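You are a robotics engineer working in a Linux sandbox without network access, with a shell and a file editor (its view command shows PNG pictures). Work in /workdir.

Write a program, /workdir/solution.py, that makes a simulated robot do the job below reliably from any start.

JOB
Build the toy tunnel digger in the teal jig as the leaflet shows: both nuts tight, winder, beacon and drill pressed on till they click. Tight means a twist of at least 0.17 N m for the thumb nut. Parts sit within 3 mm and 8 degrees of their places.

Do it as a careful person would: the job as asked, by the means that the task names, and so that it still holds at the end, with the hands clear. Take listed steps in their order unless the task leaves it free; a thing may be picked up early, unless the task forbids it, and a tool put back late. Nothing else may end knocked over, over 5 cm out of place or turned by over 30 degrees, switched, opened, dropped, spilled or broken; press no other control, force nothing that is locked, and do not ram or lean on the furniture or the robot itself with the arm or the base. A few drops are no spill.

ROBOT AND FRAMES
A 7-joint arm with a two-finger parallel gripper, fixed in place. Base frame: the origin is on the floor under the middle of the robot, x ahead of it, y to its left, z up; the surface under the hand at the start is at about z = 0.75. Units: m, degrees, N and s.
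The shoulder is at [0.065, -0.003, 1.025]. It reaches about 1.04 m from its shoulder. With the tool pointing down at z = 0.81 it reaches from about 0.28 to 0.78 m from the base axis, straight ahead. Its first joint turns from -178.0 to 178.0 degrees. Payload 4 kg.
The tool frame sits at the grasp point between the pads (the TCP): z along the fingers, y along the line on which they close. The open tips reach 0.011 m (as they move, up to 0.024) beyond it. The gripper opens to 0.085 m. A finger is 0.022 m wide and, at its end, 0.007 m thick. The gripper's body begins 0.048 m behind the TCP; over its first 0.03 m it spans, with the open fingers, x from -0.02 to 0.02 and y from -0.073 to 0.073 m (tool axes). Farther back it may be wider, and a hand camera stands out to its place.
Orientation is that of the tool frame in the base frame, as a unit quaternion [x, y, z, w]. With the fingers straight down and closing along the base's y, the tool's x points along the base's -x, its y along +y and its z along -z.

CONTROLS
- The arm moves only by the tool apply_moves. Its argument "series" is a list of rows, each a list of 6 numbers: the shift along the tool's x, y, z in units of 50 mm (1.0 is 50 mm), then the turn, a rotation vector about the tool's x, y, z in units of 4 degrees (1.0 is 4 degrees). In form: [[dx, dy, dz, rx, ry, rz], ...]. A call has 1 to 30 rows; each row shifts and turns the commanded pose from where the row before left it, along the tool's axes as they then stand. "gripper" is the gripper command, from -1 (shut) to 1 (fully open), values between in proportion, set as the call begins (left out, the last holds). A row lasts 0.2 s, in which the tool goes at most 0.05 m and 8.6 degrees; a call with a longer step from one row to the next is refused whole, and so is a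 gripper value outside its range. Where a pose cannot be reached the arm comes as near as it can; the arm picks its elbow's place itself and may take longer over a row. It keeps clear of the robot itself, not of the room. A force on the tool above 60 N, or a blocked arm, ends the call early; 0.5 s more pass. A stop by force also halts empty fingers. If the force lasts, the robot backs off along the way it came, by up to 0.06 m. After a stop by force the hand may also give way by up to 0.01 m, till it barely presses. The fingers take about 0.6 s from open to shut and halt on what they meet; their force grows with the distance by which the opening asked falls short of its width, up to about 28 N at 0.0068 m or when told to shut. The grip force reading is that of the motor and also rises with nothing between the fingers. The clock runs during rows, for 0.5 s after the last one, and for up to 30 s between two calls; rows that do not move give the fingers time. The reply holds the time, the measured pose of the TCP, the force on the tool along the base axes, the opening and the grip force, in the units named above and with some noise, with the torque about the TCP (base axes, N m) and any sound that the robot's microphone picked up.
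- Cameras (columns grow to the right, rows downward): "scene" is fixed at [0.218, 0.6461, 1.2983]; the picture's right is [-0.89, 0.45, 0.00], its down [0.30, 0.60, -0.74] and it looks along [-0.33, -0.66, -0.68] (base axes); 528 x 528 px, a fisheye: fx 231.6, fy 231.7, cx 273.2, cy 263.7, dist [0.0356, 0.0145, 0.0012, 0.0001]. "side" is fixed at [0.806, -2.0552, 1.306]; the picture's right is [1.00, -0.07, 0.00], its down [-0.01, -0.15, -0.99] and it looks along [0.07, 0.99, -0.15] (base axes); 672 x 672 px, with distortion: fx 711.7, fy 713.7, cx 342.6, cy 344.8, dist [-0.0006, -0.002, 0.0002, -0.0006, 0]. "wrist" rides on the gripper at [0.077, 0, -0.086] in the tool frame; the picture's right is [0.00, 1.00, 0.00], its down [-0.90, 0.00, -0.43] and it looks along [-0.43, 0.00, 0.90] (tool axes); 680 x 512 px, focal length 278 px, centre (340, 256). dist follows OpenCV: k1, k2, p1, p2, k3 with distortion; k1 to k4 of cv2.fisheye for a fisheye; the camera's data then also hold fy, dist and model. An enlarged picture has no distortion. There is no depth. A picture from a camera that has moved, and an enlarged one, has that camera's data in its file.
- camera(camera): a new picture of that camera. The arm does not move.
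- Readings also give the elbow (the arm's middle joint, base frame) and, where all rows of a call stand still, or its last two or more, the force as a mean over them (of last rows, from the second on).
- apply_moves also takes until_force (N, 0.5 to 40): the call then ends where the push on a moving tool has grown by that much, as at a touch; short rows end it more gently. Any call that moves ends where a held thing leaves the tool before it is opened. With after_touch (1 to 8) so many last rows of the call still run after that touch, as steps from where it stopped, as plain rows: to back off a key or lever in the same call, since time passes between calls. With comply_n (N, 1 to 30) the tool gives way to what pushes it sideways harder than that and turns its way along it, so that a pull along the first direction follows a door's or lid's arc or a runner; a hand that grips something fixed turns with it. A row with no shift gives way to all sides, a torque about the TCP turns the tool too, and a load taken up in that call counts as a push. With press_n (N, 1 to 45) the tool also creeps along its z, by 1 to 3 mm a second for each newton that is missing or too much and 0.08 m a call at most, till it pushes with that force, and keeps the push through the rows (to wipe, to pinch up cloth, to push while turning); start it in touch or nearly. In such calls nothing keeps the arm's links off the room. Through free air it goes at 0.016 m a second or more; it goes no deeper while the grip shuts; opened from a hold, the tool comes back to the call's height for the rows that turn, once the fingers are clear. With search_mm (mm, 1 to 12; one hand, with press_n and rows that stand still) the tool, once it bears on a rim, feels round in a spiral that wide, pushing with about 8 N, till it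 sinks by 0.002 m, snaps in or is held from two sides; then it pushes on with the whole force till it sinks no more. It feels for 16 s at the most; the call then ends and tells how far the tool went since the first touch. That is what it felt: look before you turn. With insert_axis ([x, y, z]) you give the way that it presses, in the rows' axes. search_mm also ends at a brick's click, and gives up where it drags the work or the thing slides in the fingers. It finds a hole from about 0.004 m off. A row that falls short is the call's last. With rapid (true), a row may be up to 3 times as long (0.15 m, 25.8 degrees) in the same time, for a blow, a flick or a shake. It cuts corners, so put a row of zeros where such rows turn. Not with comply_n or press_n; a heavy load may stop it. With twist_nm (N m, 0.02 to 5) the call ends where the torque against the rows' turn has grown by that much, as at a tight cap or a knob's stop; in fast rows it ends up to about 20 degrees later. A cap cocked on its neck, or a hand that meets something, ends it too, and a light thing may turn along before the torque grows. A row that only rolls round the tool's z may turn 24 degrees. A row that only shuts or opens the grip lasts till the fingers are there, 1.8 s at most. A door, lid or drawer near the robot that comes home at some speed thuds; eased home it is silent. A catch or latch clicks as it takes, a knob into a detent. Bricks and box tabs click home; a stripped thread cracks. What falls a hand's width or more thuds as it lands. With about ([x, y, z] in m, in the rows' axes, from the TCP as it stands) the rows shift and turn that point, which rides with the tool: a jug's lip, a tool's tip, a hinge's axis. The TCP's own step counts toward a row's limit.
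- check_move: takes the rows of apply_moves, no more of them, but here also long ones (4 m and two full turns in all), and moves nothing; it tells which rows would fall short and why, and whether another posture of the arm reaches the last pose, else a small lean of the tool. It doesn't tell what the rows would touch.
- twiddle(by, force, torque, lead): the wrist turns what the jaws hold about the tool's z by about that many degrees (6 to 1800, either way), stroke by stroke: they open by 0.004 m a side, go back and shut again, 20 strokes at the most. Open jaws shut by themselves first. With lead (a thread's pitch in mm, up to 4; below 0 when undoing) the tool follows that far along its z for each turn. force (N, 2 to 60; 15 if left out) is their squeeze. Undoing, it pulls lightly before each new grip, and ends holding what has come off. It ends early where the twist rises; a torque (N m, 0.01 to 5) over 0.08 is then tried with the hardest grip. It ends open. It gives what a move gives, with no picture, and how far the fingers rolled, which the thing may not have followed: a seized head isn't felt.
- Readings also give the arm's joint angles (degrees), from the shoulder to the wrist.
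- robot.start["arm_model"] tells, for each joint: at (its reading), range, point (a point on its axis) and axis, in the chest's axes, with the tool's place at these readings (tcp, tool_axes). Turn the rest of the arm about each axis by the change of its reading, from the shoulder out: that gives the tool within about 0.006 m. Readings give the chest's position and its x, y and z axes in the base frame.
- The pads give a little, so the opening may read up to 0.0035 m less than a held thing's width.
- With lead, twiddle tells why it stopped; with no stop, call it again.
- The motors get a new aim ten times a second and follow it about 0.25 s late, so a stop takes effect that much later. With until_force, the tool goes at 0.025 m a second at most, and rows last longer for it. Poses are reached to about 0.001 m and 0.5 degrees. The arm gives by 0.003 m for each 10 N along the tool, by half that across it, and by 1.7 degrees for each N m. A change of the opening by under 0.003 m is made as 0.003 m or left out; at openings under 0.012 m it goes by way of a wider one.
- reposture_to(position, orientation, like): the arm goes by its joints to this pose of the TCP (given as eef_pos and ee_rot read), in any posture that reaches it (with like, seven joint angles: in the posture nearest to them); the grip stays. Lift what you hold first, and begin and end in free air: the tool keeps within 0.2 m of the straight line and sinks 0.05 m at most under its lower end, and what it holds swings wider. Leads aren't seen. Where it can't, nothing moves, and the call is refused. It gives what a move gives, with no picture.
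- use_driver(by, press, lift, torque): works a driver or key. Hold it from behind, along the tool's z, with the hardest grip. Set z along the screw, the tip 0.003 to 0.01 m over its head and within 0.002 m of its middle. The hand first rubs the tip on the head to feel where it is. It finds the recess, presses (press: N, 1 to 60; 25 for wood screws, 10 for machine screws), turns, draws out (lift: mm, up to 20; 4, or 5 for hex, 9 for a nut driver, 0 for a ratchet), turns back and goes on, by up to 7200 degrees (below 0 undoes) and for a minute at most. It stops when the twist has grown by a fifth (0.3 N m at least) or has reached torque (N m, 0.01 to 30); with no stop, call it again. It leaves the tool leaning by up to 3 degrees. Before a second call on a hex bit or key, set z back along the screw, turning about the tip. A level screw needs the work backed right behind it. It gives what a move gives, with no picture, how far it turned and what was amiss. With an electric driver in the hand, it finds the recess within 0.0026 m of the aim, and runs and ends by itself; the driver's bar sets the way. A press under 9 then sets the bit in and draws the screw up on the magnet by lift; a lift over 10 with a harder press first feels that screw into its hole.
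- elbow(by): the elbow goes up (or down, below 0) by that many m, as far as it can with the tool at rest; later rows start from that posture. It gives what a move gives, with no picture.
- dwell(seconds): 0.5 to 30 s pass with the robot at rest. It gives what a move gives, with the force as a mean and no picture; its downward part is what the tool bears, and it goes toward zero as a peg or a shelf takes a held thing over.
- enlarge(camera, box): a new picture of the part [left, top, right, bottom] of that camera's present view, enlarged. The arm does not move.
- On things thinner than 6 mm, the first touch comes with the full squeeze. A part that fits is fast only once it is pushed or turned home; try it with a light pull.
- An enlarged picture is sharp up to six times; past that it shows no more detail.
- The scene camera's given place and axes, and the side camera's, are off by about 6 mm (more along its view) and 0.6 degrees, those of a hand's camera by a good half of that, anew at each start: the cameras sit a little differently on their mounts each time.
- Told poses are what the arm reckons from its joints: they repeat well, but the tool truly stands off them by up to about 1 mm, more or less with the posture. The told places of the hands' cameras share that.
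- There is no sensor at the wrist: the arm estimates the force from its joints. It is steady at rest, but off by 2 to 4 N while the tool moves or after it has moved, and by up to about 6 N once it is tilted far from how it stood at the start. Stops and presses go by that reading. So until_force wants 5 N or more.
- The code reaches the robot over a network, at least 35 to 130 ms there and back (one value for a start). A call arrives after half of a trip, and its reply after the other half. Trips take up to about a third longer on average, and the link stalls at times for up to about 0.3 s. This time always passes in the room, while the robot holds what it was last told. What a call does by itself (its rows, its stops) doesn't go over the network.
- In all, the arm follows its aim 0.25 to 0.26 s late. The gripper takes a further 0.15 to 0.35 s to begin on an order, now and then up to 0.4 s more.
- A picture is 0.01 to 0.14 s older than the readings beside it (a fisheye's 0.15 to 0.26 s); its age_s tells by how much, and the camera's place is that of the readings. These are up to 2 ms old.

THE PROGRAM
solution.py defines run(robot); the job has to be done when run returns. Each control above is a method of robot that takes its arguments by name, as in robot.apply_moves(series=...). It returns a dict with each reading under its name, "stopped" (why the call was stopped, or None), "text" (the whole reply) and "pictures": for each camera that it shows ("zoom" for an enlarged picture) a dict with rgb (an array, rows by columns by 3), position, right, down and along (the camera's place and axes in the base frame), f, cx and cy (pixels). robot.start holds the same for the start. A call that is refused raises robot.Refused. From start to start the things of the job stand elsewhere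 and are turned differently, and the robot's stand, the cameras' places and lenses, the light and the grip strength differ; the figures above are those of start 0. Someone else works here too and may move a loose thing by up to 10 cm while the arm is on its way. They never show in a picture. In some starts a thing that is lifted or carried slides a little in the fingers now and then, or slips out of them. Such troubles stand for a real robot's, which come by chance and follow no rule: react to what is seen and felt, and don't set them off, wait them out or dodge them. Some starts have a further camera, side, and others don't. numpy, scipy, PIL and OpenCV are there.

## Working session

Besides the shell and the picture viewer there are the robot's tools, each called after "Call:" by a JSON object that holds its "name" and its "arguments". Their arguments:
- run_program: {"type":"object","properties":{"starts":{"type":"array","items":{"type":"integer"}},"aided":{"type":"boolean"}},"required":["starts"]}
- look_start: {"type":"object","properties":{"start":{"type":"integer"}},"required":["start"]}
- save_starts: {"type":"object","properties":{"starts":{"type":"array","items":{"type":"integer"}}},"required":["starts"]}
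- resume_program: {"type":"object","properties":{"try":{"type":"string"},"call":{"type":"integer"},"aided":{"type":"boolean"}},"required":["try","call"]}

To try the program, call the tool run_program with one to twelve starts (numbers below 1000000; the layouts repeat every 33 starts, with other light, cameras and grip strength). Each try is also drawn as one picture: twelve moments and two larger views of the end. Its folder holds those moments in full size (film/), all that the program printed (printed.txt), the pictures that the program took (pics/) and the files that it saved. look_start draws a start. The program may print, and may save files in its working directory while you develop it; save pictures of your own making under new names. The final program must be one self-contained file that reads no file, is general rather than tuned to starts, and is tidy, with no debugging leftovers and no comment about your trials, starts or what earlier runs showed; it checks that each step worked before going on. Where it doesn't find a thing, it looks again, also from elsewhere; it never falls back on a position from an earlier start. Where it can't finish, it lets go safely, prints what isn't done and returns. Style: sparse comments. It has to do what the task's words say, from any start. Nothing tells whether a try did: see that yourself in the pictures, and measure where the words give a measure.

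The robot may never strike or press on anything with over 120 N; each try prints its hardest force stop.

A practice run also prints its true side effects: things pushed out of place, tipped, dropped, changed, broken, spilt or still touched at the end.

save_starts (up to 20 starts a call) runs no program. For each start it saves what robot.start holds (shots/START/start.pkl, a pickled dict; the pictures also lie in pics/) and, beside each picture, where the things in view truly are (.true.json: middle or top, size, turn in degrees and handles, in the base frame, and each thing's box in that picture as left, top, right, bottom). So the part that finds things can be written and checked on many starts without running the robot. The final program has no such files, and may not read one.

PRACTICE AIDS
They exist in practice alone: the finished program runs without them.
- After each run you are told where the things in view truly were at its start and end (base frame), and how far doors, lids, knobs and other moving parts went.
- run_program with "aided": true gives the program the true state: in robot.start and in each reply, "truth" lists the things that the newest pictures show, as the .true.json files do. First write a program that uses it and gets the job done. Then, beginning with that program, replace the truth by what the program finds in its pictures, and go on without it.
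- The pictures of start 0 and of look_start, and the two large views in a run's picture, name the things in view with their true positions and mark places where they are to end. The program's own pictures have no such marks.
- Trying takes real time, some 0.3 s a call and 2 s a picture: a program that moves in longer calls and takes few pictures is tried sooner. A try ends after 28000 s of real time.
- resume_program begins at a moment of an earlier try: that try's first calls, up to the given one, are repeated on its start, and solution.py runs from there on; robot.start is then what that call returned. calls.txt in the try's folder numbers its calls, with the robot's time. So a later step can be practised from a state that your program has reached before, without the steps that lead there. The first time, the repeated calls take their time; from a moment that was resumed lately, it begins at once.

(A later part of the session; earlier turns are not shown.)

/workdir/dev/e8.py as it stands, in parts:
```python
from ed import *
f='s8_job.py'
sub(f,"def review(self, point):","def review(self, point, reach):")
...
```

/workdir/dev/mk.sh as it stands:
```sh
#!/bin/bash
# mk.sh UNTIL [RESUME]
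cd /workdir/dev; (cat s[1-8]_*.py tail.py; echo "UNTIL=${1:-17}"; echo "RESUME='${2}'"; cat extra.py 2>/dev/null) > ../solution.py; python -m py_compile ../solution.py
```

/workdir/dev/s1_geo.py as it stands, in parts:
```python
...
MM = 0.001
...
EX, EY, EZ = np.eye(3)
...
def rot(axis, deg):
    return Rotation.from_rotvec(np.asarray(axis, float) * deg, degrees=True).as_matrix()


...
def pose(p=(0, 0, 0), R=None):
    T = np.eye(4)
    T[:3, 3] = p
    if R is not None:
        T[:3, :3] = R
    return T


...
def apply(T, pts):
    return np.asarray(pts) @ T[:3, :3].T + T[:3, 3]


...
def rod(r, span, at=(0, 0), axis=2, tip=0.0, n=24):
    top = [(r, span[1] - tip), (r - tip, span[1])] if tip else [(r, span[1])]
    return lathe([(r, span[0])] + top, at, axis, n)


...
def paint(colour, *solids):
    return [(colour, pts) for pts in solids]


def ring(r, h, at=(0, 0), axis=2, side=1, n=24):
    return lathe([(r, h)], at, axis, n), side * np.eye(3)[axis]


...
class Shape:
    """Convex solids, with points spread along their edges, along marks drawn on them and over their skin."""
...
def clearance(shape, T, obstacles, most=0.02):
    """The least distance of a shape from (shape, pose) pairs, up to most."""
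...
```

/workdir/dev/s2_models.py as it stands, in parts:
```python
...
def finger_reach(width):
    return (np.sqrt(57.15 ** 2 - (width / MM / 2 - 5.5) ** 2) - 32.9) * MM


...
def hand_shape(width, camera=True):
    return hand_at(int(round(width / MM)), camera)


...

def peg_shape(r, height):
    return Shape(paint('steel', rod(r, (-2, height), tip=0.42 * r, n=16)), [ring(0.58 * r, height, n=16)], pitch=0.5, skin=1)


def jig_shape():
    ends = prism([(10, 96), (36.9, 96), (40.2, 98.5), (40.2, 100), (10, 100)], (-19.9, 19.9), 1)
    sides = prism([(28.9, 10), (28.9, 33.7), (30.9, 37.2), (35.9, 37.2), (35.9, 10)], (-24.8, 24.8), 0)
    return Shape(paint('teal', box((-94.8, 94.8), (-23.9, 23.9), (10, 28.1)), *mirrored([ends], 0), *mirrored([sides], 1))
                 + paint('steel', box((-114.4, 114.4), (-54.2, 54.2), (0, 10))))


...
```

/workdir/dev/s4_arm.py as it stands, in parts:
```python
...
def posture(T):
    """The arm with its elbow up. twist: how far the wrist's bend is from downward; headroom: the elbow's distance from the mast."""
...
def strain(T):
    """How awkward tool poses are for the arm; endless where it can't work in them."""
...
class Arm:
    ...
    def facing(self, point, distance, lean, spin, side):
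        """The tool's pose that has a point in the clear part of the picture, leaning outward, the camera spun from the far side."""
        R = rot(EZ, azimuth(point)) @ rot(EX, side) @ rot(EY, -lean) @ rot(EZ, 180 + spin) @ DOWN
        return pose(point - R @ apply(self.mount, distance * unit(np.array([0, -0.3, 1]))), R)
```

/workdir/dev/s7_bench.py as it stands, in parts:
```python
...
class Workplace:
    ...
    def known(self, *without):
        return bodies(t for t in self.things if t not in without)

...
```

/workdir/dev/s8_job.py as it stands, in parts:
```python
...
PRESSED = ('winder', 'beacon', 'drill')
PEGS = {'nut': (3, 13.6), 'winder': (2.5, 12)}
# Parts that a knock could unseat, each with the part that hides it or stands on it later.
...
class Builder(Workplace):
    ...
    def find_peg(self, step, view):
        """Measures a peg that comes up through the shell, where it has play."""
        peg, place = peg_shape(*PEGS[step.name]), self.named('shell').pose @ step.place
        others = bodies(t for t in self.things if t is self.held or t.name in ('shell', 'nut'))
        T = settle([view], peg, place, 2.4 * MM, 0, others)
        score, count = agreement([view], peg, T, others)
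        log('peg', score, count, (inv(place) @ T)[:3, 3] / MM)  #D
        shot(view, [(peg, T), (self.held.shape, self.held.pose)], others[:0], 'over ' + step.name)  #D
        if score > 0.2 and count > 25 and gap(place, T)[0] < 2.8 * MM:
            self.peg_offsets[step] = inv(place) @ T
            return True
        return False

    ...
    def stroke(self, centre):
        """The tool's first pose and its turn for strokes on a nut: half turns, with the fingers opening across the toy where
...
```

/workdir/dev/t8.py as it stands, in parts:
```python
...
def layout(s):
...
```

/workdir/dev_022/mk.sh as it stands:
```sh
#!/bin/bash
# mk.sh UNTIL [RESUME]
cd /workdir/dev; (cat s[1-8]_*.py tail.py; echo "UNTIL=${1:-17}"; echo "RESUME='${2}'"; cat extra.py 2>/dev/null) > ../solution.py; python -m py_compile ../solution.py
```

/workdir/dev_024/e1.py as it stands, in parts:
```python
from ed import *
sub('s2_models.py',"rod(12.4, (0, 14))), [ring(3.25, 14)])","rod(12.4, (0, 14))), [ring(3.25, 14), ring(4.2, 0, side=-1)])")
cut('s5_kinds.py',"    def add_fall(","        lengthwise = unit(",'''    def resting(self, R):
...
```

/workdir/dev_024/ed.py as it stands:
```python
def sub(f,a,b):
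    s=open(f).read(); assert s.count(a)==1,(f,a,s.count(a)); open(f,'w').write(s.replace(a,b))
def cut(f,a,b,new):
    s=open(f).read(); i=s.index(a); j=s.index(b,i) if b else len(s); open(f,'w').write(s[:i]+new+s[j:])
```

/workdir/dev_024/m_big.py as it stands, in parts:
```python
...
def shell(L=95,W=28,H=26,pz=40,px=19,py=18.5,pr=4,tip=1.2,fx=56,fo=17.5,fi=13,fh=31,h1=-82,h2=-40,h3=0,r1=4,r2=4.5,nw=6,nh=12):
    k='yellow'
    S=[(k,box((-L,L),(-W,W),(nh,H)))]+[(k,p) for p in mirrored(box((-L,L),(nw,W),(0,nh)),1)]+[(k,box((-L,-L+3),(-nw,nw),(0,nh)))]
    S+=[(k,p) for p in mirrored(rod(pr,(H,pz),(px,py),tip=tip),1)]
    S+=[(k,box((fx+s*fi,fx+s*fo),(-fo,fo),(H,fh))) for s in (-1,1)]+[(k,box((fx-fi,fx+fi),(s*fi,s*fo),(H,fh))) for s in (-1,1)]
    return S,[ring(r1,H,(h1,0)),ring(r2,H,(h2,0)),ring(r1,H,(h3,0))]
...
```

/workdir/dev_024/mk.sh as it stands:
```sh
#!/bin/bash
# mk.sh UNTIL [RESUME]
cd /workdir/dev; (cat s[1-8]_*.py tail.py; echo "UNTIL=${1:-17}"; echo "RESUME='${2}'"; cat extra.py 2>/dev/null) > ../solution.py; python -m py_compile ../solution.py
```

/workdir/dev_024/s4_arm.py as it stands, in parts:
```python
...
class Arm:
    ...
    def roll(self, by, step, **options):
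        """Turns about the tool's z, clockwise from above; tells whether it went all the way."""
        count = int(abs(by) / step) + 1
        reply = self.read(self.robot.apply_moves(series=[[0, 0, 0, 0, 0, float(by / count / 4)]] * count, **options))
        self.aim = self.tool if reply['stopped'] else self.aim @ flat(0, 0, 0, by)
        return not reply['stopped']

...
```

```bash
cd /workdir/dev && cat > e9.py <<'EOF'
from ed import *
cut('s2_models.py',"def peg_shape(","def jig_shape",'''def stud_shape():
    return Shape(paint('steel', rod(3, (-2, 13.6), tip=1.3, n=16)), [ring(1.74, 13.6, n=16)], pitch=0.5, skin=1)


def spindle_shape():
    """Only the flat end of the motor's spindle: its sides mirror the shell."""
    return Shape(paint('steel', rod(1.38, (11.9, 12), n=16)), pitch=0.3, skin=0.5)


''')
f='s8_job.py'
sub(f,"PEGS = {'nut': (3, 13.6), 'winder': (2.5, 12)}","PEGS = {'nut': stud_shape, 'winder': spindle_shape}")
sub(f,"peg_shape(*PEGS[step.name])","PEGS[step.name]()")
sub(f,"count > 25 and gap","count > 20 and gap")
EOF
python e9.py; cat > t26.py <<'EOF'
from t8 import *
# survey poses under the mast limit, and nut strokes
class A(Exception): pass
for s in range(33):
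    w,L=layout(s); J=w.jig.pose; res=[]
    def gaze(point,distance,lean=10,spin=0,side=0):
        ob=w.known()+w.walls+[w.bench]
        for more in (0, 8, -8, 16, -16, 25, -25, 35):
            T=w.arm.facing(point,distance,lean+more,spin,side)
            if np.isfinite(strain(T)) and clearance(hand_shape(.085),T,ob)>=.02: return more
        return 'X'
    res=[gaze(apply(J,(u,.01,0)),.5) for u in (.38,.03,-.28)]+['|']+[gaze(apply(J,(a,0,.03)),d,0,sp) for sp,a,d in ((90, 0, 0.27), (0, -0.13, 0.24), (0, 0.13, 0.24), (-90, 0, 0.27))]
    st=[]
    for x in (0,-82):
        c=apply(J,np.array([x,0,28.1+30+25.4+9])*MM)+finger_reach(.0248)*EZ; first,span=w.stroke(c)
        P=posture(np.array([pose(c+.015*EZ,rot(EZ,-a)@first[:3,:3]) for a in np.linspace(0,span,9)]))
        st.append(f'{span} r{P.reach.max():.3f} roll{P.roll[0]:.0f}/{P.roll[-1]:.0f}')
    print(s,*res,'|',*st)
EOF
python t26.py
```

```text
0 0 0 8 | 0 0 0 0 | 180 r0.668 roll77/-103 180 r0.690 roll70/-110
1 0 0 8 | 0 0 0 0 | 180 r0.684 roll76/-104 180 r0.708 roll70/-110
2 8 0 0 | 0 0 0 0 | 180 r0.602 roll91/-89 180 r0.607 roll83/-97
3 0 0 8 | 0 0 0 0 | 180 r0.684 roll73/-107 180 r0.712 roll66/-114
4 0 0 8 | 0 0 0 0 | 180 r0.624 roll71/-109 180 r0.654 roll64/-116
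5 0 0 8 | 0 0 0 0 | 180 r0.613 roll80/-100 180 r0.631 roll73/-107
6 0 0 0 | 0 0 0 0 | 180 r0.603 roll89/-91 180 r0.610 roll81/-99
7 8 0 8 | 0 0 0 0 | 180 r0.667 roll81/-99 180 r0.684 roll74/-106
8 0 0 8 | 0 0 0 0 | 180 r0.619 roll80/-100 180 r0.637 roll73/-107
9 0 0 8 | 0 0 0 0 | 180 r0.673 roll76/-104 180 r0.697 roll69/-111
10 16 0 0 | 0 0 0 0 | 180 r0.637 roll109/-71 180 r0.617 roll101/-79
11 8 0 0 | 0 0 0 0 | 180 r0.621 roll99/-81 180 r0.614 roll91/-89
12 0 0 8 | 0 0 0 0 | 180 r0.662 roll79/-101 180 r0.682 roll72/-108
13 0 0 0 | 0 0 0 0 | 180 r0.568 roll79/-101 180 r0.589 roll71/-109
14 8 0 0 | 0 0 0 0 | 180 r0.572 roll105/-75 180 r0.557 roll97/-83
15 8 0 8 | 0 0 0 0 | 180 r0.667 roll85/-95 180 r0.679 roll78/-102
16 8 0 8 | 8 0 0 8 | 180 r0.701 roll83/-97 180 r0.715 roll77/-103
17 0 0 8 | 0 0 0 0 | 180 r0.632 roll71/-109 180 r0.662 roll64/-116
18 8 0 8 | 0 0 0 8 | 180 r0.696 roll79/-101 180 r0.716 roll72/-108
19 0 0 8 | 0 0 0 0 | 180 r0.652 roll82/-98 180 r0.668 roll75/-105
20 0 0 0 | 0 0 0 0 | 180 r0.549 roll78/-102 180 r0.572 roll69/-111
21 8 0 8 | 8 0 0 8 | 180 r0.702 roll85/-95 180 r0.713 roll78/-102
22 0 0 8 | 0 0 0 0 | 180 r0.679 roll77/-103 180 r0.701 roll70/-110
23 0 0 8 | 0 0 0 0 | 180 r0.616 roll76/-104 180 r0.640 roll69/-111
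24 0 0 8 | 0 0 0 0 | 180 r0.638 roll70/-110 180 r0.670 roll63/-117
25 0 0 8 | 0 0 0 0 | 180 r0.658 roll75/-105 180 r0.683 roll68/-112
26 0 0 0 | 0 0 0 0 | 180 r0.563 roll74/-106 180 r0.590 roll66/-114
27 8 0 0 | 0 0 0 0 | 180 r0.582 roll105/-75 180 r0.566 roll97/-83
28 0 0 8 | 0 0 0 0 | 180 r0.636 roll71/-109 180 r0.667 roll64/-116
29 8 0 8 | 8 0 0 8 | 180 r0.704 roll84/-96 180 r0.716 roll78/-102
30 0 0 8 | 0 0 0 0 | 180 r0.625 roll81/-99 180 r0.642 roll73/-107
31 8 0 0 | 0 0 0 0 | 180 r0.605 roll101/-79 180 r0.596 roll93/-87
32 0 0 0 | 0 0 0 0 | 180 r0.577 roll73/-107 180 r0.604 roll66/-114
```

```bash
cd /workdir/dev && ls extra.py 2>/dev/null; ./mk.sh 17 && cp -r /workdir/dev /workdir/dev_025
```

```text
(no output)
```

Call:
{"name": "run_program", "arguments": {"starts": [12,27,28,32,18,49,38,36,42,44,56,35]}}

```text
start 12: the program ran to its end; ended at 1020 s after 560 calls; force stops 0; side effects: none; picture: runs/025_start12/film.png
truly, at the start (base frame, m): black chassis middle [0.292, 0.722, 0.784], turned 142.0 degrees; wheel axle middle [0.113, 0.655, 0.777], turned -30.0 degrees; wheel axle middle [0.256, 0.617, 0.777], turned -43.0 degrees; white motor middle [0.184, 0.567, 0.782], turned 179.0 degrees; red gear middle [0.202, 0.481, 0.761], turned 25.0 degrees; blue gear middle [0.389, 0.456, 0.761], turned 102.0 degrees; green shaft middle [0.276, 0.494, 0.772], turned 48.0 degrees; yellow shell middle [0.75, 0.339, 0.77], turned 149.0 degrees; exhaust pipe middle [0.464, 0.373, 0.773], turned -28.0 degrees; exhaust pipe middle [0.559, 0.493, 0.773], turned -177.0 degrees; red seat middle [0.616, 0.18, 0.765], turned 110.0 degrees; orange cab middle [0.746, 0.176, 0.774], turned 127.0 degrees; thumb nut middle [0.464, 0.28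, 0.757], turned -121.0 degrees; thumb nut middle [0.533, 0.226, 0.757], turned 14.0 degrees; blue beacon middle [0.653, 0.218, 0.76], turned -46.0 degrees; silver winder middle [0.407, 0.385, 0.766], turned 97.0 degrees
truly, at the end (base frame, m): black chassis middle [0.434, 0.521, 0.812], turned -45.0 degrees; wheel axle middle [0.483, 0.475, 0.792], turned -45.0 degrees; wheel axle middle [0.387, 0.567, 0.792], turned -45.0 degrees; white motor middle [0.406, 0.55, 0.814], turned -45.0 degrees; red gear middle [0.434, 0.521, 0.809], turned 75.0 degrees; blue gear middle [0.458, 0.498, 0.809], turned 144.0 degrees; green shaft middle [0.494, 0.46, 0.816], turned 47.0 degrees; yellow shell middle [0.435, 0.521, 0.828], turned -45.0 degrees; exhaust pipe middle [0.435, 0.494, 0.857], turned 61.0 degrees; exhaust pipe middle [0.462, 0.52, 0.857], turned -86.0 degrees; red seat middle [0.474, 0.48, 0.849], turned -45.0 degrees; orange cab middle [0.474, 0.482, 0.858], turned -136.0 degrees; thumb nut middle [0.434, 0.521, 0.841], turned -35.0 degrees; thumb nut middle [0.376, 0.579, 0.841], turned -6.0 degrees; blue beacon middle [0.474, 0.482, 0.886], turned -20.0 degrees; silver winder middle [0.406, 0.55, 0.851], turned 135.0 degrees
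left []

start 27: the program ran to its end; ended at 1292 s after 682 calls; force stops 0; side effects: none; picture: runs/025_start27/film.png
truly, at the start (base frame, m): black chassis middle [0.438, 0.569, 0.784], turned 38.0 degrees; wheel axle middle [0.288, 0.482, 0.777], turned -60.0 degrees; wheel axle middle [0.365, 0.408, 0.777], turned -60.0 degrees; white motor middle [0.248, 0.386, 0.782], turned 75.0 degrees; red gear middle [0.387, 0.177, 0.761], turned -40.0 degrees; blue gear middle [0.478, 0.168, 0.761], turned -133.0 degrees; green shaft middle [0.432, 0.237, 0.772], turned 58.0 degrees; yellow shell middle [0.746, 0.108, 0.77], turned -47.0 degrees; exhaust pipe middle [0.491, 0.046, 0.773], turned 60.0 degrees; exhaust pipe middle [0.634, -0.043, 0.773], turned 97.0 degrees; red seat middle [0.86, 0.004, 0.765], turned -56.0 degrees; orange cab middle [0.549, 0.106, 0.774], turned 35.0 degrees; thumb nut middle [0.604, 0.144, 0.757], turned 85.0 degrees; thumb nut middle [0.445, 0.132, 0.757], turned -17.0 degrees; blue beacon middle [0.692, -0.093, 0.76], turned 53.0 degrees; silver winder middle [0.756, -0.096, 0.766], turned -60.0 degrees
truly, at the end (base frame, m): black chassis middle [0.483, 0.22, 0.798], turned -40.0 degrees; wheel axle middle [0.533, 0.176, 0.787], turned 140.0 degrees; wheel axle middle [0.431, 0.26, 0.79], turned 141.0 degrees; white motor middle [0.453, 0.245, 0.8], turned -40.0 degrees; red gear middle [0.482, 0.219, 0.794], turned -84.0 degrees; blue gear middle [0.508, 0.198, 0.794], turned -159.0 degrees; green shaft middle [0.55, 0.165, 0.801], turned 50.0 degrees; yellow shell middle [0.484, 0.221, 0.813], turned -40.0 degrees; exhaust pipe middle [0.491, 0.046, 0.773], turned 60.0 degrees; exhaust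 pipe middle [0.634, -0.043, 0.773], turned 97.0 degrees; red seat middle [0.86, 0.004, 0.765], turned -56.0 degrees; orange cab middle [0.549, 0.106, 0.774], turned 35.0 degrees; thumb nut middle [0.485, 0.222, 0.826], turned 73.0 degrees; thumb nut middle [0.368, 0.378, 0.762], turned -30.0 degrees; blue beacon middle [0.692, -0.093, 0.76], turned 53.0 degrees; silver winder middle [0.756, -0.096, 0.766], turned -60.0 degrees
~~~~^^^^^^^^^^^
  File "solution.py", line 1900, in persist
    raise Lost(reason)
<run_path>.Lost: the nut slipped out

left ['nut', 'winder', 'seat', 'cab', 'beacon', 'pipe', 'pipe', 'drill']

start 28: the program ran to its end; ended at 1022 s after 604 calls; force stops 0; side effects: none; picture: runs/025_start28/film.png
truly, at the start (base frame, m): black chassis middle [0.161, 0.748, 0.784], turned -46.0 degrees; wheel axle middle [0.045, 0.711, 0.777], turned -33.0 degrees; wheel axle middle [0.128, 0.614, 0.777], turned -22.0 degrees; white motor middle [0.063, 0.537, 0.782], turned -59.0 degrees; red gear middle [0.001, 0.604, 0.761], turned -43.0 degrees; blue gear middle [-0.026, 0.654, 0.761], turned 123.0 degrees; green shaft middle [0.199, 0.467, 0.772], turned 49.0 degrees; yellow shell middle [0.708, 0.31, 0.77], turned 76.0 degrees; exhaust pipe middle [0.555, 0.298, 0.773], turned 65.0 degrees; exhaust pipe middle [0.636, 0.174, 0.773], turned -89.0 degrees; red seat middle [0.323, 0.362, 0.765], turned -140.0 degrees; orange cab middle [0.468, 0.154, 0.774], turned 23.0 degrees; thumb nut middle [0.287, 0.486, 0.757], turned -148.0 degrees; thumb nut middle [0.243, 0.363, 0.757], turned 37.0 degrees; blue beacon middle [0.344, 0.408, 0.76], turned -66.0 degrees; silver winder middle [0.463, 0.441, 0.766], turned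 27.0 degrees
truly, at the end (base frame, m): black chassis middle [0.329, 0.556, 0.812], turned -44.0 degrees; wheel axle middle [0.377, 0.511, 0.792], turned -43.0 degrees; wheel axle middle [0.281, 0.602, 0.792], turned -43.0 degrees; white motor middle [0.299, 0.583, 0.814], turned -44.0 degrees; red gear middle [0.329, 0.556, 0.809], turned -26.0 degrees; blue gear middle [0.353, 0.533, 0.809], turned 120.0 degrees; green shaft middle [0.391, 0.497, 0.816], turned 56.0 degrees; yellow shell middle [0.33, 0.556, 0.828], turned -44.0 degrees; exhaust pipe middle [0.356, 0.556, 0.857], turned 172.0 degrees; exhaust pipe middle [0.33, 0.529, 0.857], turned 30.0 degrees; red seat middle [0.371, 0.517, 0.849], turned -44.0 degrees; orange cab middle [0.37, 0.517, 0.858], turned 46.0 degrees; thumb nut middle [0.329, 0.556, 0.841], turned -76.0 degrees; thumb nut middle [0.269, 0.612, 0.841], turned -2.0 degrees; blue beacon middle [0.37, 0.517, 0.886], turned -51.0 degrees; silver winder middle [0.299, 0.583, 0.851], turned 135.0 degrees
left []

start 32: the program ran to its end; ended at 1090 s after 620 calls; force stops 0; side effects: none; picture: runs/025_start32/film.png
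truly, at the start (base frame, m): black chassis middle [0.2, 0.77, 0.784], turned -145.0 degrees; wheel axle middle [-0.012, 0.597, 0.777], turned -42.0 degrees; wheel axle middle [0.124, 0.594, 0.777], turned -55.0 degrees; white motor middle [0.206, 0.634, 0.782], turned 123.0 degrees; red gear middle [0.052, 0.509, 0.761], turned -166.0 degrees; blue gear middle [0.304, 0.368, 0.761], turned 42.0 degrees; green shaft middle [0.175, 0.418, 0.772], turned 13.0 degrees; yellow shell middle [0.523, 0.338, 0.77], turned -44.0 degrees; exhaust pipe middle [0.27, 0.307, 0.773], turned 83.0 degrees; exhaust pipe middle [0.612, 0.214, 0.773], turned 159.0 degrees; red seat middle [0.572, 0.153, 0.765], turned 146.0 degrees; orange cab middle [0.412, 0.161, 0.774], turned -5.0 degrees; thumb nut middle [0.343, 0.31, 0.757], turned -83.0 degrees; thumb nut middle [0.393, 0.342, 0.757], turned 41.0 degrees; blue beacon middle [0.68, 0.435, 0.76], turned 100.0 degrees; silver winder middle [0.7, 0.198, 0.766], turned -45.0 degrees
truly, at the end (base frame, m): black chassis middle [0.328, 0.485, 0.812], turned -44.0 degrees; wheel axle middle [0.377, 0.44, 0.792], turned -43.0 degrees; wheel axle middle [0.281, 0.531, 0.792], turned -43.0 degrees; white motor middle [0.3, 0.513, 0.814], turned 136.0 degrees; red gear middle [0.329, 0.485, 0.809], turned -145.0 degrees; blue gear middle [0.353, 0.462, 0.809], turned 95.0 degrees; green shaft middle [0.39, 0.425, 0.816], turned 49.0 degrees; yellow shell middle [0.329, 0.485, 0.828], turned -44.0 degrees; exhaust pipe middle [0.356, 0.485, 0.857], turned 160.0 degrees; exhaust pipe middle [0.33, 0.459, 0.857], turned -80.0 degrees; red seat middle [0.369, 0.446, 0.849], turned -44.0 degrees; orange cab middle [0.371, 0.446,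 0.858], turned 46.0 degrees; thumb nut middle [0.27, 0.542, 0.841], turned -121.0 degrees; thumb nut middle [0.328, 0.485, 0.841], turned 38.0 degrees; blue beacon middle [0.371, 0.446, 0.886], turned -64.0 degrees; silver winder middle [0.3, 0.513, 0.851], turned 137.0 degrees
left []

start 18: the program ran to its end; ended at 1203 s after 702 calls; force stops 0; side effects: none; picture: runs/025_start18/film.png
truly, at the start (base frame, m): black chassis middle [0.268, 0.793, 0.784], turned 135.0 degrees; wheel axle middle [0.135, 0.766, 0.777], turned -42.0 degrees; wheel axle middle [0.218, 0.622, 0.777], turned -28.0 degrees; white motor middle [0.226, 0.511, 0.782], turned -158.0 degrees; red gear middle [0.43, 0.37, 0.761], turned 110.0 degrees; blue gear middle [0.136, 0.658, 0.761], turned 108.0 degrees; green shaft middle [0.354, 0.525, 0.772], turned 38.0 degrees; yellow shell middle [0.778, 0.403, 0.77], turned 42.0 degrees; exhaust pipe middle [0.63, 0.444, 0.773], turned 130.0 degrees; exhaust pipe middle [0.648, 0.195, 0.773], turned 168.0 degrees; red seat middle [0.602, 0.264, 0.765], turned 104.0 degrees; orange cab middle [0.719, 0.248, 0.774], turned 117.0 degrees; thumb nut middle [0.584, 0.469, 0.757], turned 3.0 degrees; thumb nut middle [0.404, 0.432, 0.757], turned -17.0 degrees; blue beacon middle [0.541, 0.285, 0.76], turned -146.0 degrees; silver winder middle [0.639, 0.303, 0.766], turned -142.0 degrees
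truly, at the end (base frame, m): black chassis middle [0.434, 0.591, 0.812], turned -44.0 degrees; wheel axle middle [0.483, 0.546, 0.792], turned -43.0 degrees; wheel axle middle [0.387, 0.637, 0.792], turned -43.0 degrees; white motor middle [0.405, 0.618, 0.814], turned 136.0 degrees; red gear middle [0.434, 0.591, 0.809], turned -4.0 degrees; blue gear middle [0.458, 0.568, 0.809], turned 147.0 degrees; green shaft middle [0.496, 0.532, 0.816], turned 49.0 degrees; yellow shell middle [0.434, 0.591, 0.828], turned -44.0 degrees; exhaust pipe middle [0.46, 0.591, 0.857], turned -155.0 degrees; exhaust pipe middle [0.435, 0.565, 0.857], turned -69.0 degrees; red seat middle [0.475, 0.552, 0.849], turned -44.0 degrees; orange cab middle [0.475, 0.553, 0.858], turned 136.0 degrees; thumb nut middle [0.375, 0.647, 0.841], turned 19.0 degrees; thumb nut middle [0.434, 0.591, 0.841], turned 3.0 degrees; blue beacon middle [0.475, 0.553, 0.886], turned 170.0 degrees; silver winder middle [0.405, 0.618, 0.851], turned -44.0 degrees
left []

start 49: the program ran to its end; ended at 1018 s after 593 calls; force stops 0; side effects: none; picture: runs/025_start49/film.png
truly, at the start (base frame, m): black chassis middle [0.847, 0.34, 0.784], turned 167.0 degrees; wheel axle middle [0.649, 0.377, 0.777], turned -113.0 degrees; wheel axle middle [0.659, 0.246, 0.777], turned -83.0 degrees; white motor middle [0.533, 0.405, 0.782], turned -101.0 degrees; red gear middle [0.534, 0.321, 0.761], turned -110.0 degrees; blue gear middle [0.546, 0.231, 0.761], turned 163.0 degrees; green shaft middle [0.553, 0.112, 0.772], turned 9.0 degrees; yellow shell middle [0.824, -0.298, 0.77], turned 120.0 degrees; exhaust pipe middle [0.576, -0.219, 0.773], turned -85.0 degrees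; exhaust pipe middle [0.727, -0.31, 0.773], turned 106.0 degrees; red seat middle [0.684, -0.343, 0.765], turned -78.0 degrees; orange cab middle [0.563, -0.071, 0.774], turned 115.0 degrees; thumb nut middle [0.643, -0.066, 0.757], turned 141.0 degrees; thumb nut middle [0.614, 0.025, 0.757], turned -87.0 degrees; blue beacon middle [0.539, -0.232, 0.76], turned -161.0 degrees; silver winder middle [0.638, -0.287, 0.766], turned 88.0 degrees
truly, at the end (base frame, m): black chassis middle [0.725, 0.06, 0.812], turned -89.0 degrees; wheel axle middle [0.728, -0.006, 0.792], turned -88.0 degrees; wheel axle middle [0.722, 0.126, 0.792], turned -88.0 degrees; white motor middle [0.724, 0.1, 0.814], turned -88.0 degrees; red gear middle [0.725, 0.061, 0.809], turned -71.0 degrees; blue gear middle [0.726, 0.028, 0.809], turned 178.0 degrees; green shaft middle [0.727, -0.025, 0.816], turned 8.0 degrees; yellow shell middle [0.724, 0.06, 0.828], turned -89.0 degrees; exhaust pipe middle [0.743, 0.042, 0.857], turned 36.0 degrees; exhaust pipe middle [0.706, 0.041, 0.857], turned 48.0 degrees; red seat middle [0.726, 0.004, 0.849], turned -88.0 degrees; orange cab middle [0.727, 0.004, 0.858], turned 91.0 degrees; thumb nut middle [0.723, 0.142, 0.841], turned 115.0 degrees; thumb nut middle [0.725, 0.06, 0.841], turned -15.0 degrees; blue beacon middle [0.727, 0.004, 0.886], turned -167.0 degrees; silver winder middle [0.724, 0.1, 0.851], turned -89.0 degrees
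left []

start 38: the program ran to its end; ended at 1021 s after 580 calls; force stops 0; side effects: none; picture: runs/025_start38/film.png
truly, at the start (base frame, m): black chassis middle [0.244, 0.68, 0.784], turned -48.0 degrees; wheel axle middle [0.117, 0.661, 0.777], turned -57.0 degrees; wheel axle middle [0.199, 0.557, 0.777], turned -12.0 degrees; white motor middle [0.01, 0.61, 0.782], turned -66.0 degrees; red gear middle [0.078, 0.528, 0.761], turned -123.0 degrees; blue gear middle [0.208, 0.405, 0.761], turned -107.0 degrees; green shaft middle [0.267, 0.45, 0.772], turned 28.0 degrees; yellow shell middle [0.642, 0.295, 0.77], turned -43.0 degrees; exhaust pipe middle [0.326, 0.344, 0.773], turned -129.0 degrees; exhaust pipe middle [0.474, 0.186, 0.773], turned -166.0 degrees; red seat middle [0.383, 0.307, 0.765], turned -160.0 degrees; orange cab middle [0.624, 0.178, 0.774], turned -33.0 degrees; thumb nut middle [0.532, 0.381, 0.757], turned -39.0 degrees; thumb nut middle [0.431, 0.328, 0.757], turned -161.0 degrees; blue beacon middle [0.441, 0.252, 0.76], turned -146.0 degrees; silver winder middle [0.735, 0.188, 0.766], turned -73.0 degrees
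truly, at the end (base frame, m): black chassis middle [0.399, 0.485, 0.812], turned -46.0 degrees; wheel axle middle [0.446, 0.438, 0.792], turned -46.0 degrees; wheel axle middle [0.354, 0.533, 0.792], turned 133.0 degrees; white motor middle [0.372, 0.514, 0.814], turned -46.0 degrees; red gear middle [0.399, 0.485, 0.809], turned -89.0 degrees; blue gear middle [0.423, 0.461, 0.809], turned -88.0 degrees; green shaft middle [0.458, 0.423, 0.816], turned 53.0 degrees; yellow shell middle [0.4, 0.485, 0.828], turned -46.0 degrees; exhaust pipe middle [0.426, 0.484, 0.857], turned -40.0 degrees; exhaust pipe middle [0.399, 0.458, 0.857], turned -63.0 degrees; red seat middle [0.439, 0.445, 0.849], turned -46.0 degrees; orange cab middle [0.439, 0.445, 0.858], turned -46.0 degrees; thumb nut middle [0.342, 0.544, 0.841], turned -34.0 degrees; thumb nut middle [0.399, 0.485, 0.841], turned -106.0 degrees; blue beacon middle [0.439, 0.445, 0.886], turned -132.0 degrees; silver winder middle [0.372, 0.514, 0.851], turned 134.0 degrees
left []

start 36: the program ran to its end; ended at 1044 s after 582 calls; force stops 0; side effects: none; picture: runs/025_start36/film.png
truly, at the start (base frame, m): black chassis middle [0.222, 0.78, 0.784], turned 127.0 degrees; wheel axle middle [0.077, 0.744, 0.777], turned -51.0 degrees; wheel axle middle [0.109, 0.619, 0.777], turned -50.0 degrees; white motor middle [-0.013, 0.713, 0.782], turned 151.0 degrees; red gear middle [0.031, 0.667, 0.761], turned -100.0 degrees; blue gear middle [0.209, 0.602, 0.761], turned 37.0 degrees; green shaft middle [0.203, 0.491, 0.772], turned 58.0 degrees; yellow shell middle [0.704, 0.271, 0.77], turned -54.0 degrees; exhaust pipe middle [0.486, 0.571, 0.773], turned 105.0 degrees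; exhaust pipe middle [0.618, 0.391, 0.773], turned 172.0 degrees; red seat middle [0.28, 0.506, 0.765], turned 61.0 degrees; orange cab middle [0.597, 0.171, 0.774], turned -37.0 degrees; thumb nut middle [0.409, 0.431, 0.757], turned 57.0 degrees; thumb nut middle [0.336, 0.352, 0.757], turned 138.0 degrees; blue beacon middle [0.416, 0.261, 0.76], turned 124.0 degrees; silver winder middle [0.507, 0.5, 0.766], turned 86.0 degrees
truly, at the end (base frame, m): black chassis middle [0.364, 0.591, 0.812], turned -45.0 degrees; wheel axle middle [0.411, 0.545, 0.792], turned -45.0 degrees; wheel axle middle [0.317, 0.639, 0.792], turned -45.0 degrees; white motor middle [0.335, 0.62, 0.814], turned 135.0 degrees; red gear middle [0.364, 0.591, 0.809], turned -89.0 degrees; blue gear middle [0.387, 0.568, 0.809], turned 66.0 degrees; green shaft middle [0.425, 0.531, 0.816], turned 55.0 degrees; yellow shell middle [0.364, 0.59, 0.828], turned -45.0 degrees; exhaust pipe middle [0.391, 0.59, 0.857], turned 171.0 degrees; exhaust pipe middle [0.364, 0.564, 0.857], turned -82.0 degrees; red seat middle [0.404, 0.551, 0.849], turned -45.0 degrees; orange cab middle [0.404, 0.552, 0.858], turned -45.0 degrees; thumb nut middle [0.364, 0.591, 0.841], turned -177.0 degrees; thumb nut middle [0.306, 0.649, 0.841], turned 60.0 degrees; blue beacon middle [0.404, 0.552, 0.886], turned 154.0 degrees; silver winder middle [0.335, 0.62, 0.851], turned 135.0 degrees
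left []

start 42: the program ran to its end; ended at 1204 s after 661 calls; force stops 0; side effects: none; picture: runs/025_start42/film.png
truly, at the start (base frame, m): black chassis middle [0.245, 0.738, 0.784], turned -47.0 degrees; wheel axle middle [0.103, 0.713, 0.777], turned -53.0 degrees; wheel axle middle [0.182, 0.646, 0.777], turned -32.0 degrees; white motor middle [0.118, 0.552, 0.782], turned -45.0 degrees; red gear middle [0.055, 0.638, 0.761], turned -53.0 degrees; blue gear middle [0.215, 0.452, 0.761], turned 120.0 degrees; green shaft middle [0.225, 0.528, 0.772], turned 26.0 degrees; yellow shell middle [0.639, 0.372, 0.77], turned -42.0 degrees; exhaust pipe middle [0.397, 0.34, 0.773], turned 143.0 degrees; exhaust pipe middle [0.603, 0.183, 0.773], turned -27.0 degrees; red seat middle [0.666, 0.438, 0.765], turned 171.0 degrees; orange cab middle [0.483, 0.241, 0.774], turned -68.0 degrees; thumb nut middle [0.335, 0.411, 0.757], turned -43.0 degrees; thumb nut middle [0.457, 0.608, 0.757], turned -145.0 degrees; blue beacon middle [0.346, 0.332, 0.76], turned 119.0 degrees; silver winder middle [0.673, 0.197, 0.766], turned -116.0 degrees
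truly, at the end (base frame, m): black chassis middle [0.4, 0.556, 0.812], turned -45.0 degrees; wheel axle middle [0.447, 0.511, 0.792], turned -45.0 degrees; wheel axle middle [0.354, 0.604, 0.792], turned -45.0 degrees; white motor middle [0.372, 0.584, 0.814], turned -45.0 degrees; red gear middle [0.4, 0.556, 0.809], turned -29.0 degrees; blue gear middle [0.423, 0.533, 0.809], turned 145.0 degrees; green shaft middle [0.46, 0.495, 0.816], turned 52.0 degrees; yellow shell middle [0.4, 0.555, 0.828], turned -45.0 degrees; exhaust pipe middle [0.427, 0.555, 0.857], turned -125.0 degrees; exhaust pipe middle [0.401, 0.529, 0.857], turned 95.0 degrees; red seat middle [0.439, 0.516, 0.849], turned -46.0 degrees; orange cab middle [0.44, 0.517, 0.858], turned -45.0 degrees; thumb nut middle [0.4, 0.556, 0.841], turned 7.0 degrees; thumb nut middle [0.342, 0.614, 0.841], turned -16.0 degrees; blue beacon middle [0.44, 0.517, 0.886], turned 134.0 degrees; silver winder middle [0.372, 0.584, 0.851], turned -45.0 degrees
left []

start 44: the program ran to its end; ended at 1003 s after 590 calls; force stops 0; side effects: none; picture: runs/025_start44/film.png
truly, at the start (base frame, m): black chassis middle [0.394, 0.646, 0.784], turned 33.0 degrees; wheel axle middle [0.237, 0.498, 0.777], turned -47.0 degrees; wheel axle middle [0.292, 0.389, 0.777], turned -24.0 degrees; white motor middle [0.171, 0.443, 0.782], turned 46.0 degrees; red gear middle [0.396, 0.503, 0.761], turned -35.0 degrees; blue gear middle [0.407, 0.337, 0.761], turned 98.0 degrees; green shaft middle [0.364, 0.29, 0.772], turned 65.0 degrees; yellow shell middle [0.887, 0.196, 0.77], turned -122.0 degrees; exhaust pipe middle [0.796, 0.106, 0.773], turned 69.0 degrees; exhaust pipe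 middle [0.765, -0.109, 0.773], turned -78.0 degrees; red seat middle [0.738, -0.054, 0.765], turned -122.0 degrees; orange cab middle [0.887, -0.018, 0.774], turned 56.0 degrees; thumb nut middle [0.572, 0.11, 0.757], turned -79.0 degrees; thumb nut middle [0.731, 0.024, 0.757], turned 28.0 degrees; blue beacon middle [0.55, 0.057, 0.76], turned 6.0 degrees; silver winder middle [0.539, 0.191, 0.766], turned -150.0 degrees
truly, at the end (base frame, m): black chassis middle [0.541, 0.344, 0.812], turned -45.0 degrees; wheel axle middle [0.587, 0.297, 0.792], turned 136.0 degrees; wheel axle middle [0.493, 0.39, 0.792], turned -44.0 degrees; white motor middle [0.513, 0.372, 0.814], turned -45.0 degrees; red gear middle [0.541, 0.344, 0.809], turned -106.0 degrees; blue gear middle [0.564, 0.321, 0.809], turned 42.0 degrees; green shaft middle [0.601, 0.284, 0.816], turned 48.0 degrees; yellow shell middle [0.541, 0.343, 0.828], turned -45.0 degrees; exhaust pipe middle [0.567, 0.343, 0.857], turned -171.0 degrees; exhaust pipe middle [0.541, 0.317, 0.857], turned 71.0 degrees; red seat middle [0.581, 0.303, 0.849], turned -45.0 degrees; orange cab middle [0.58, 0.303, 0.858], turned 134.0 degrees; thumb nut middle [0.541, 0.344, 0.841], turned -162.0 degrees; thumb nut middle [0.483, 0.402, 0.841], turned 51.0 degrees; blue beacon middle [0.58, 0.303, 0.886], turned 36.0 degrees; silver winder middle [0.513, 0.372, 0.851], turned 136.0 degrees
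left []

start 56: the program ran to its end; ended at 955 s after 536 calls; force stops 0; side effects: none; picture: runs/025_start56/film.png
truly, at the start (base frame, m): black chassis middle [0.23, 0.791, 0.784], turned -110.0 degrees; wheel axle middle [0.104, 0.68, 0.777], turned -51.0 degrees; wheel axle middle [0.223, 0.604, 0.777], turned -46.0 degrees; white motor middle [0.138, 0.497, 0.782], turned 120.0 degrees; red gear middle [0.004, 0.591, 0.761], turned 160.0 degrees; blue gear middle [0.118, 0.568, 0.761], turned 50.0 degrees; green shaft middle [0.218, 0.436, 0.772], turned 19.0 degrees; yellow shell middle [0.746, 0.274, 0.77], turned 170.0 degrees; exhaust pipe middle [0.392, 0.302, 0.773], turned -38.0 degrees; exhaust pipe middle [0.448, 0.243, 0.773], turned 93.0 degrees; red seat middle [0.536, 0.172, 0.765], turned 76.0 degrees; orange cab middle [0.302, 0.314, 0.774], turned -76.0 degrees; thumb nut middle [0.619, 0.377, 0.757], turned 137.0 degrees; thumb nut middle [0.352, 0.374, 0.757], turned -113.0 degrees; blue beacon middle [0.257, 0.357, 0.76], turned -132.0 degrees; silver winder middle [0.294, 0.45, 0.766], turned -49.0 degrees
truly, at the end (base frame, m): black chassis middle [0.364, 0.521, 0.812], turned -44.0 degrees; wheel axle middle [0.411, 0.474, 0.792], turned -43.0 degrees; wheel axle middle [0.316, 0.566, 0.792], turned -44.0 degrees; white motor middle [0.335, 0.548, 0.814], turned 136.0 degrees; red gear middle [0.364, 0.52, 0.809], turned 174.0 degrees; green shaft middle [0.425, 0.461, 0.816], turned 53.0 degrees; yellow shell middle [0.363, 0.521, 0.828], turned -45.0 degrees; exhaust pipe middle [0.39, 0.521, 0.857], turned 52.0 degrees; exhaust pipe middle [0.364, 0.494, 0.857], turned -160.0 degrees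; red seat middle [0.403, 0.482, 0.849], turned -45.0 degrees; orange cab middle [0.403, 0.481, 0.858], turned -45.0 degrees; thumb nut middle [0.305, 0.578, 0.841], turned 55.0 degrees; thumb nut middle [0.364, 0.521, 0.841], turned -47.0 degrees; blue beacon middle [0.403, 0.481, 0.886], turned -131.0 degrees; silver winder middle [0.335, 0.548, 0.851], turned -45.0 degrees; brown drill middle [0.473, 0.413, 0.814], turned -135.0 degrees
left []

start 35: the program ran to its end; ended at 102 s after 121 calls; force stops 0; side effects: none; picture: runs/025_start35/film.png
truly, at the start (base frame, m): black chassis middle [0.4, 0.719, 0.784], turned -154.0 degrees; wheel axle middle [0.2, 0.59, 0.777], turned -46.0 degrees; wheel axle middle [0.293, 0.559, 0.777], turned -58.0 degrees; white motor middle [0.122, 0.508, 0.782], turned -100.0 degrees; red gear middle [0.303, 0.457, 0.761], turned 37.0 degrees; blue gear middle [0.414, 0.314, 0.761], turned -68.0 degrees; green shaft middle [0.317, 0.314, 0.772], turned 64.0 degrees; yellow shell middle [0.679, 0.267, 0.77], turned -41.0 degrees; exhaust pipe middle [0.589, 0.068, 0.773], turned -176.0 degrees; exhaust pipe middle [0.463, 0.211, 0.773], turned -103.0 degrees; red seat middle [0.715, -0.027, 0.765], turned 91.0 degrees; orange cab middle [0.543, 0.118, 0.774], turned 167.0 degrees; thumb nut middle [0.45, 0.269, 0.757], turned 161.0 degrees; thumb nut middle [0.686, 0.1, 0.757], turned 63.0 degrees; blue beacon middle [0.735, 0.041, 0.76], turned 32.0 degrees; silver winder middle [0.779, 0.076, 0.766], turned -75.0 degrees
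truly, at the end (base frame, m): black chassis middle [0.4, 0.719, 0.784], turned -154.0 degrees; wheel axle middle [0.2, 0.59, 0.777], turned -46.0 degrees; wheel axle middle [0.293, 0.559, 0.777], turned -58.0 degrees; white motor middle [0.122, 0.508, 0.782], turned -100.0 degrees; red gear middle [0.303, 0.457, 0.761], turned 37.0 degrees; blue gear middle [0.414, 0.314, 0.761], turned -68.0 degrees; green shaft middle [0.317, 0.314, 0.772], turned 64.0 degrees; yellow shell middle [0.679, 0.267, 0.77], turned -41.0 degrees; exhaust pipe middle [0.589, 0.068, 0.773], turned -176.0 degrees; exhaust pipe middle [0.463, 0.211, 0.773], turned -103.0 degrees; red seat middle [0.715, -0.027, 0.765], turned 91.0 degrees; orange cab middle [0.543, 0.118, 0.774], turned 167.0 degrees; thumb nut middle [0.45, 0.269, 0.757], turned 161.0 degrees; thumb nut middle [0.686, 0.1, 0.757], turned 63.0 degrees; blue beacon middle [0.735, 0.041, 0.76], turned 32.0 degrees; silver winder middle [0.779, 0.076, 0.766], turned -75.0 degrees
le "solution.py", line 1293, in find_jig
    raise Lost('the jig was not found')
<run_path>.Lost: the jig was not found

left ['chassis', 'axle', 'axle', 'motor', 'red gear', 'blue gear', 'shaft', 'shell', 'nut', 'nut', 'winder', 'seat', 'cab', 'beacon', 'pipe', 'pipe', 'drill']
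```

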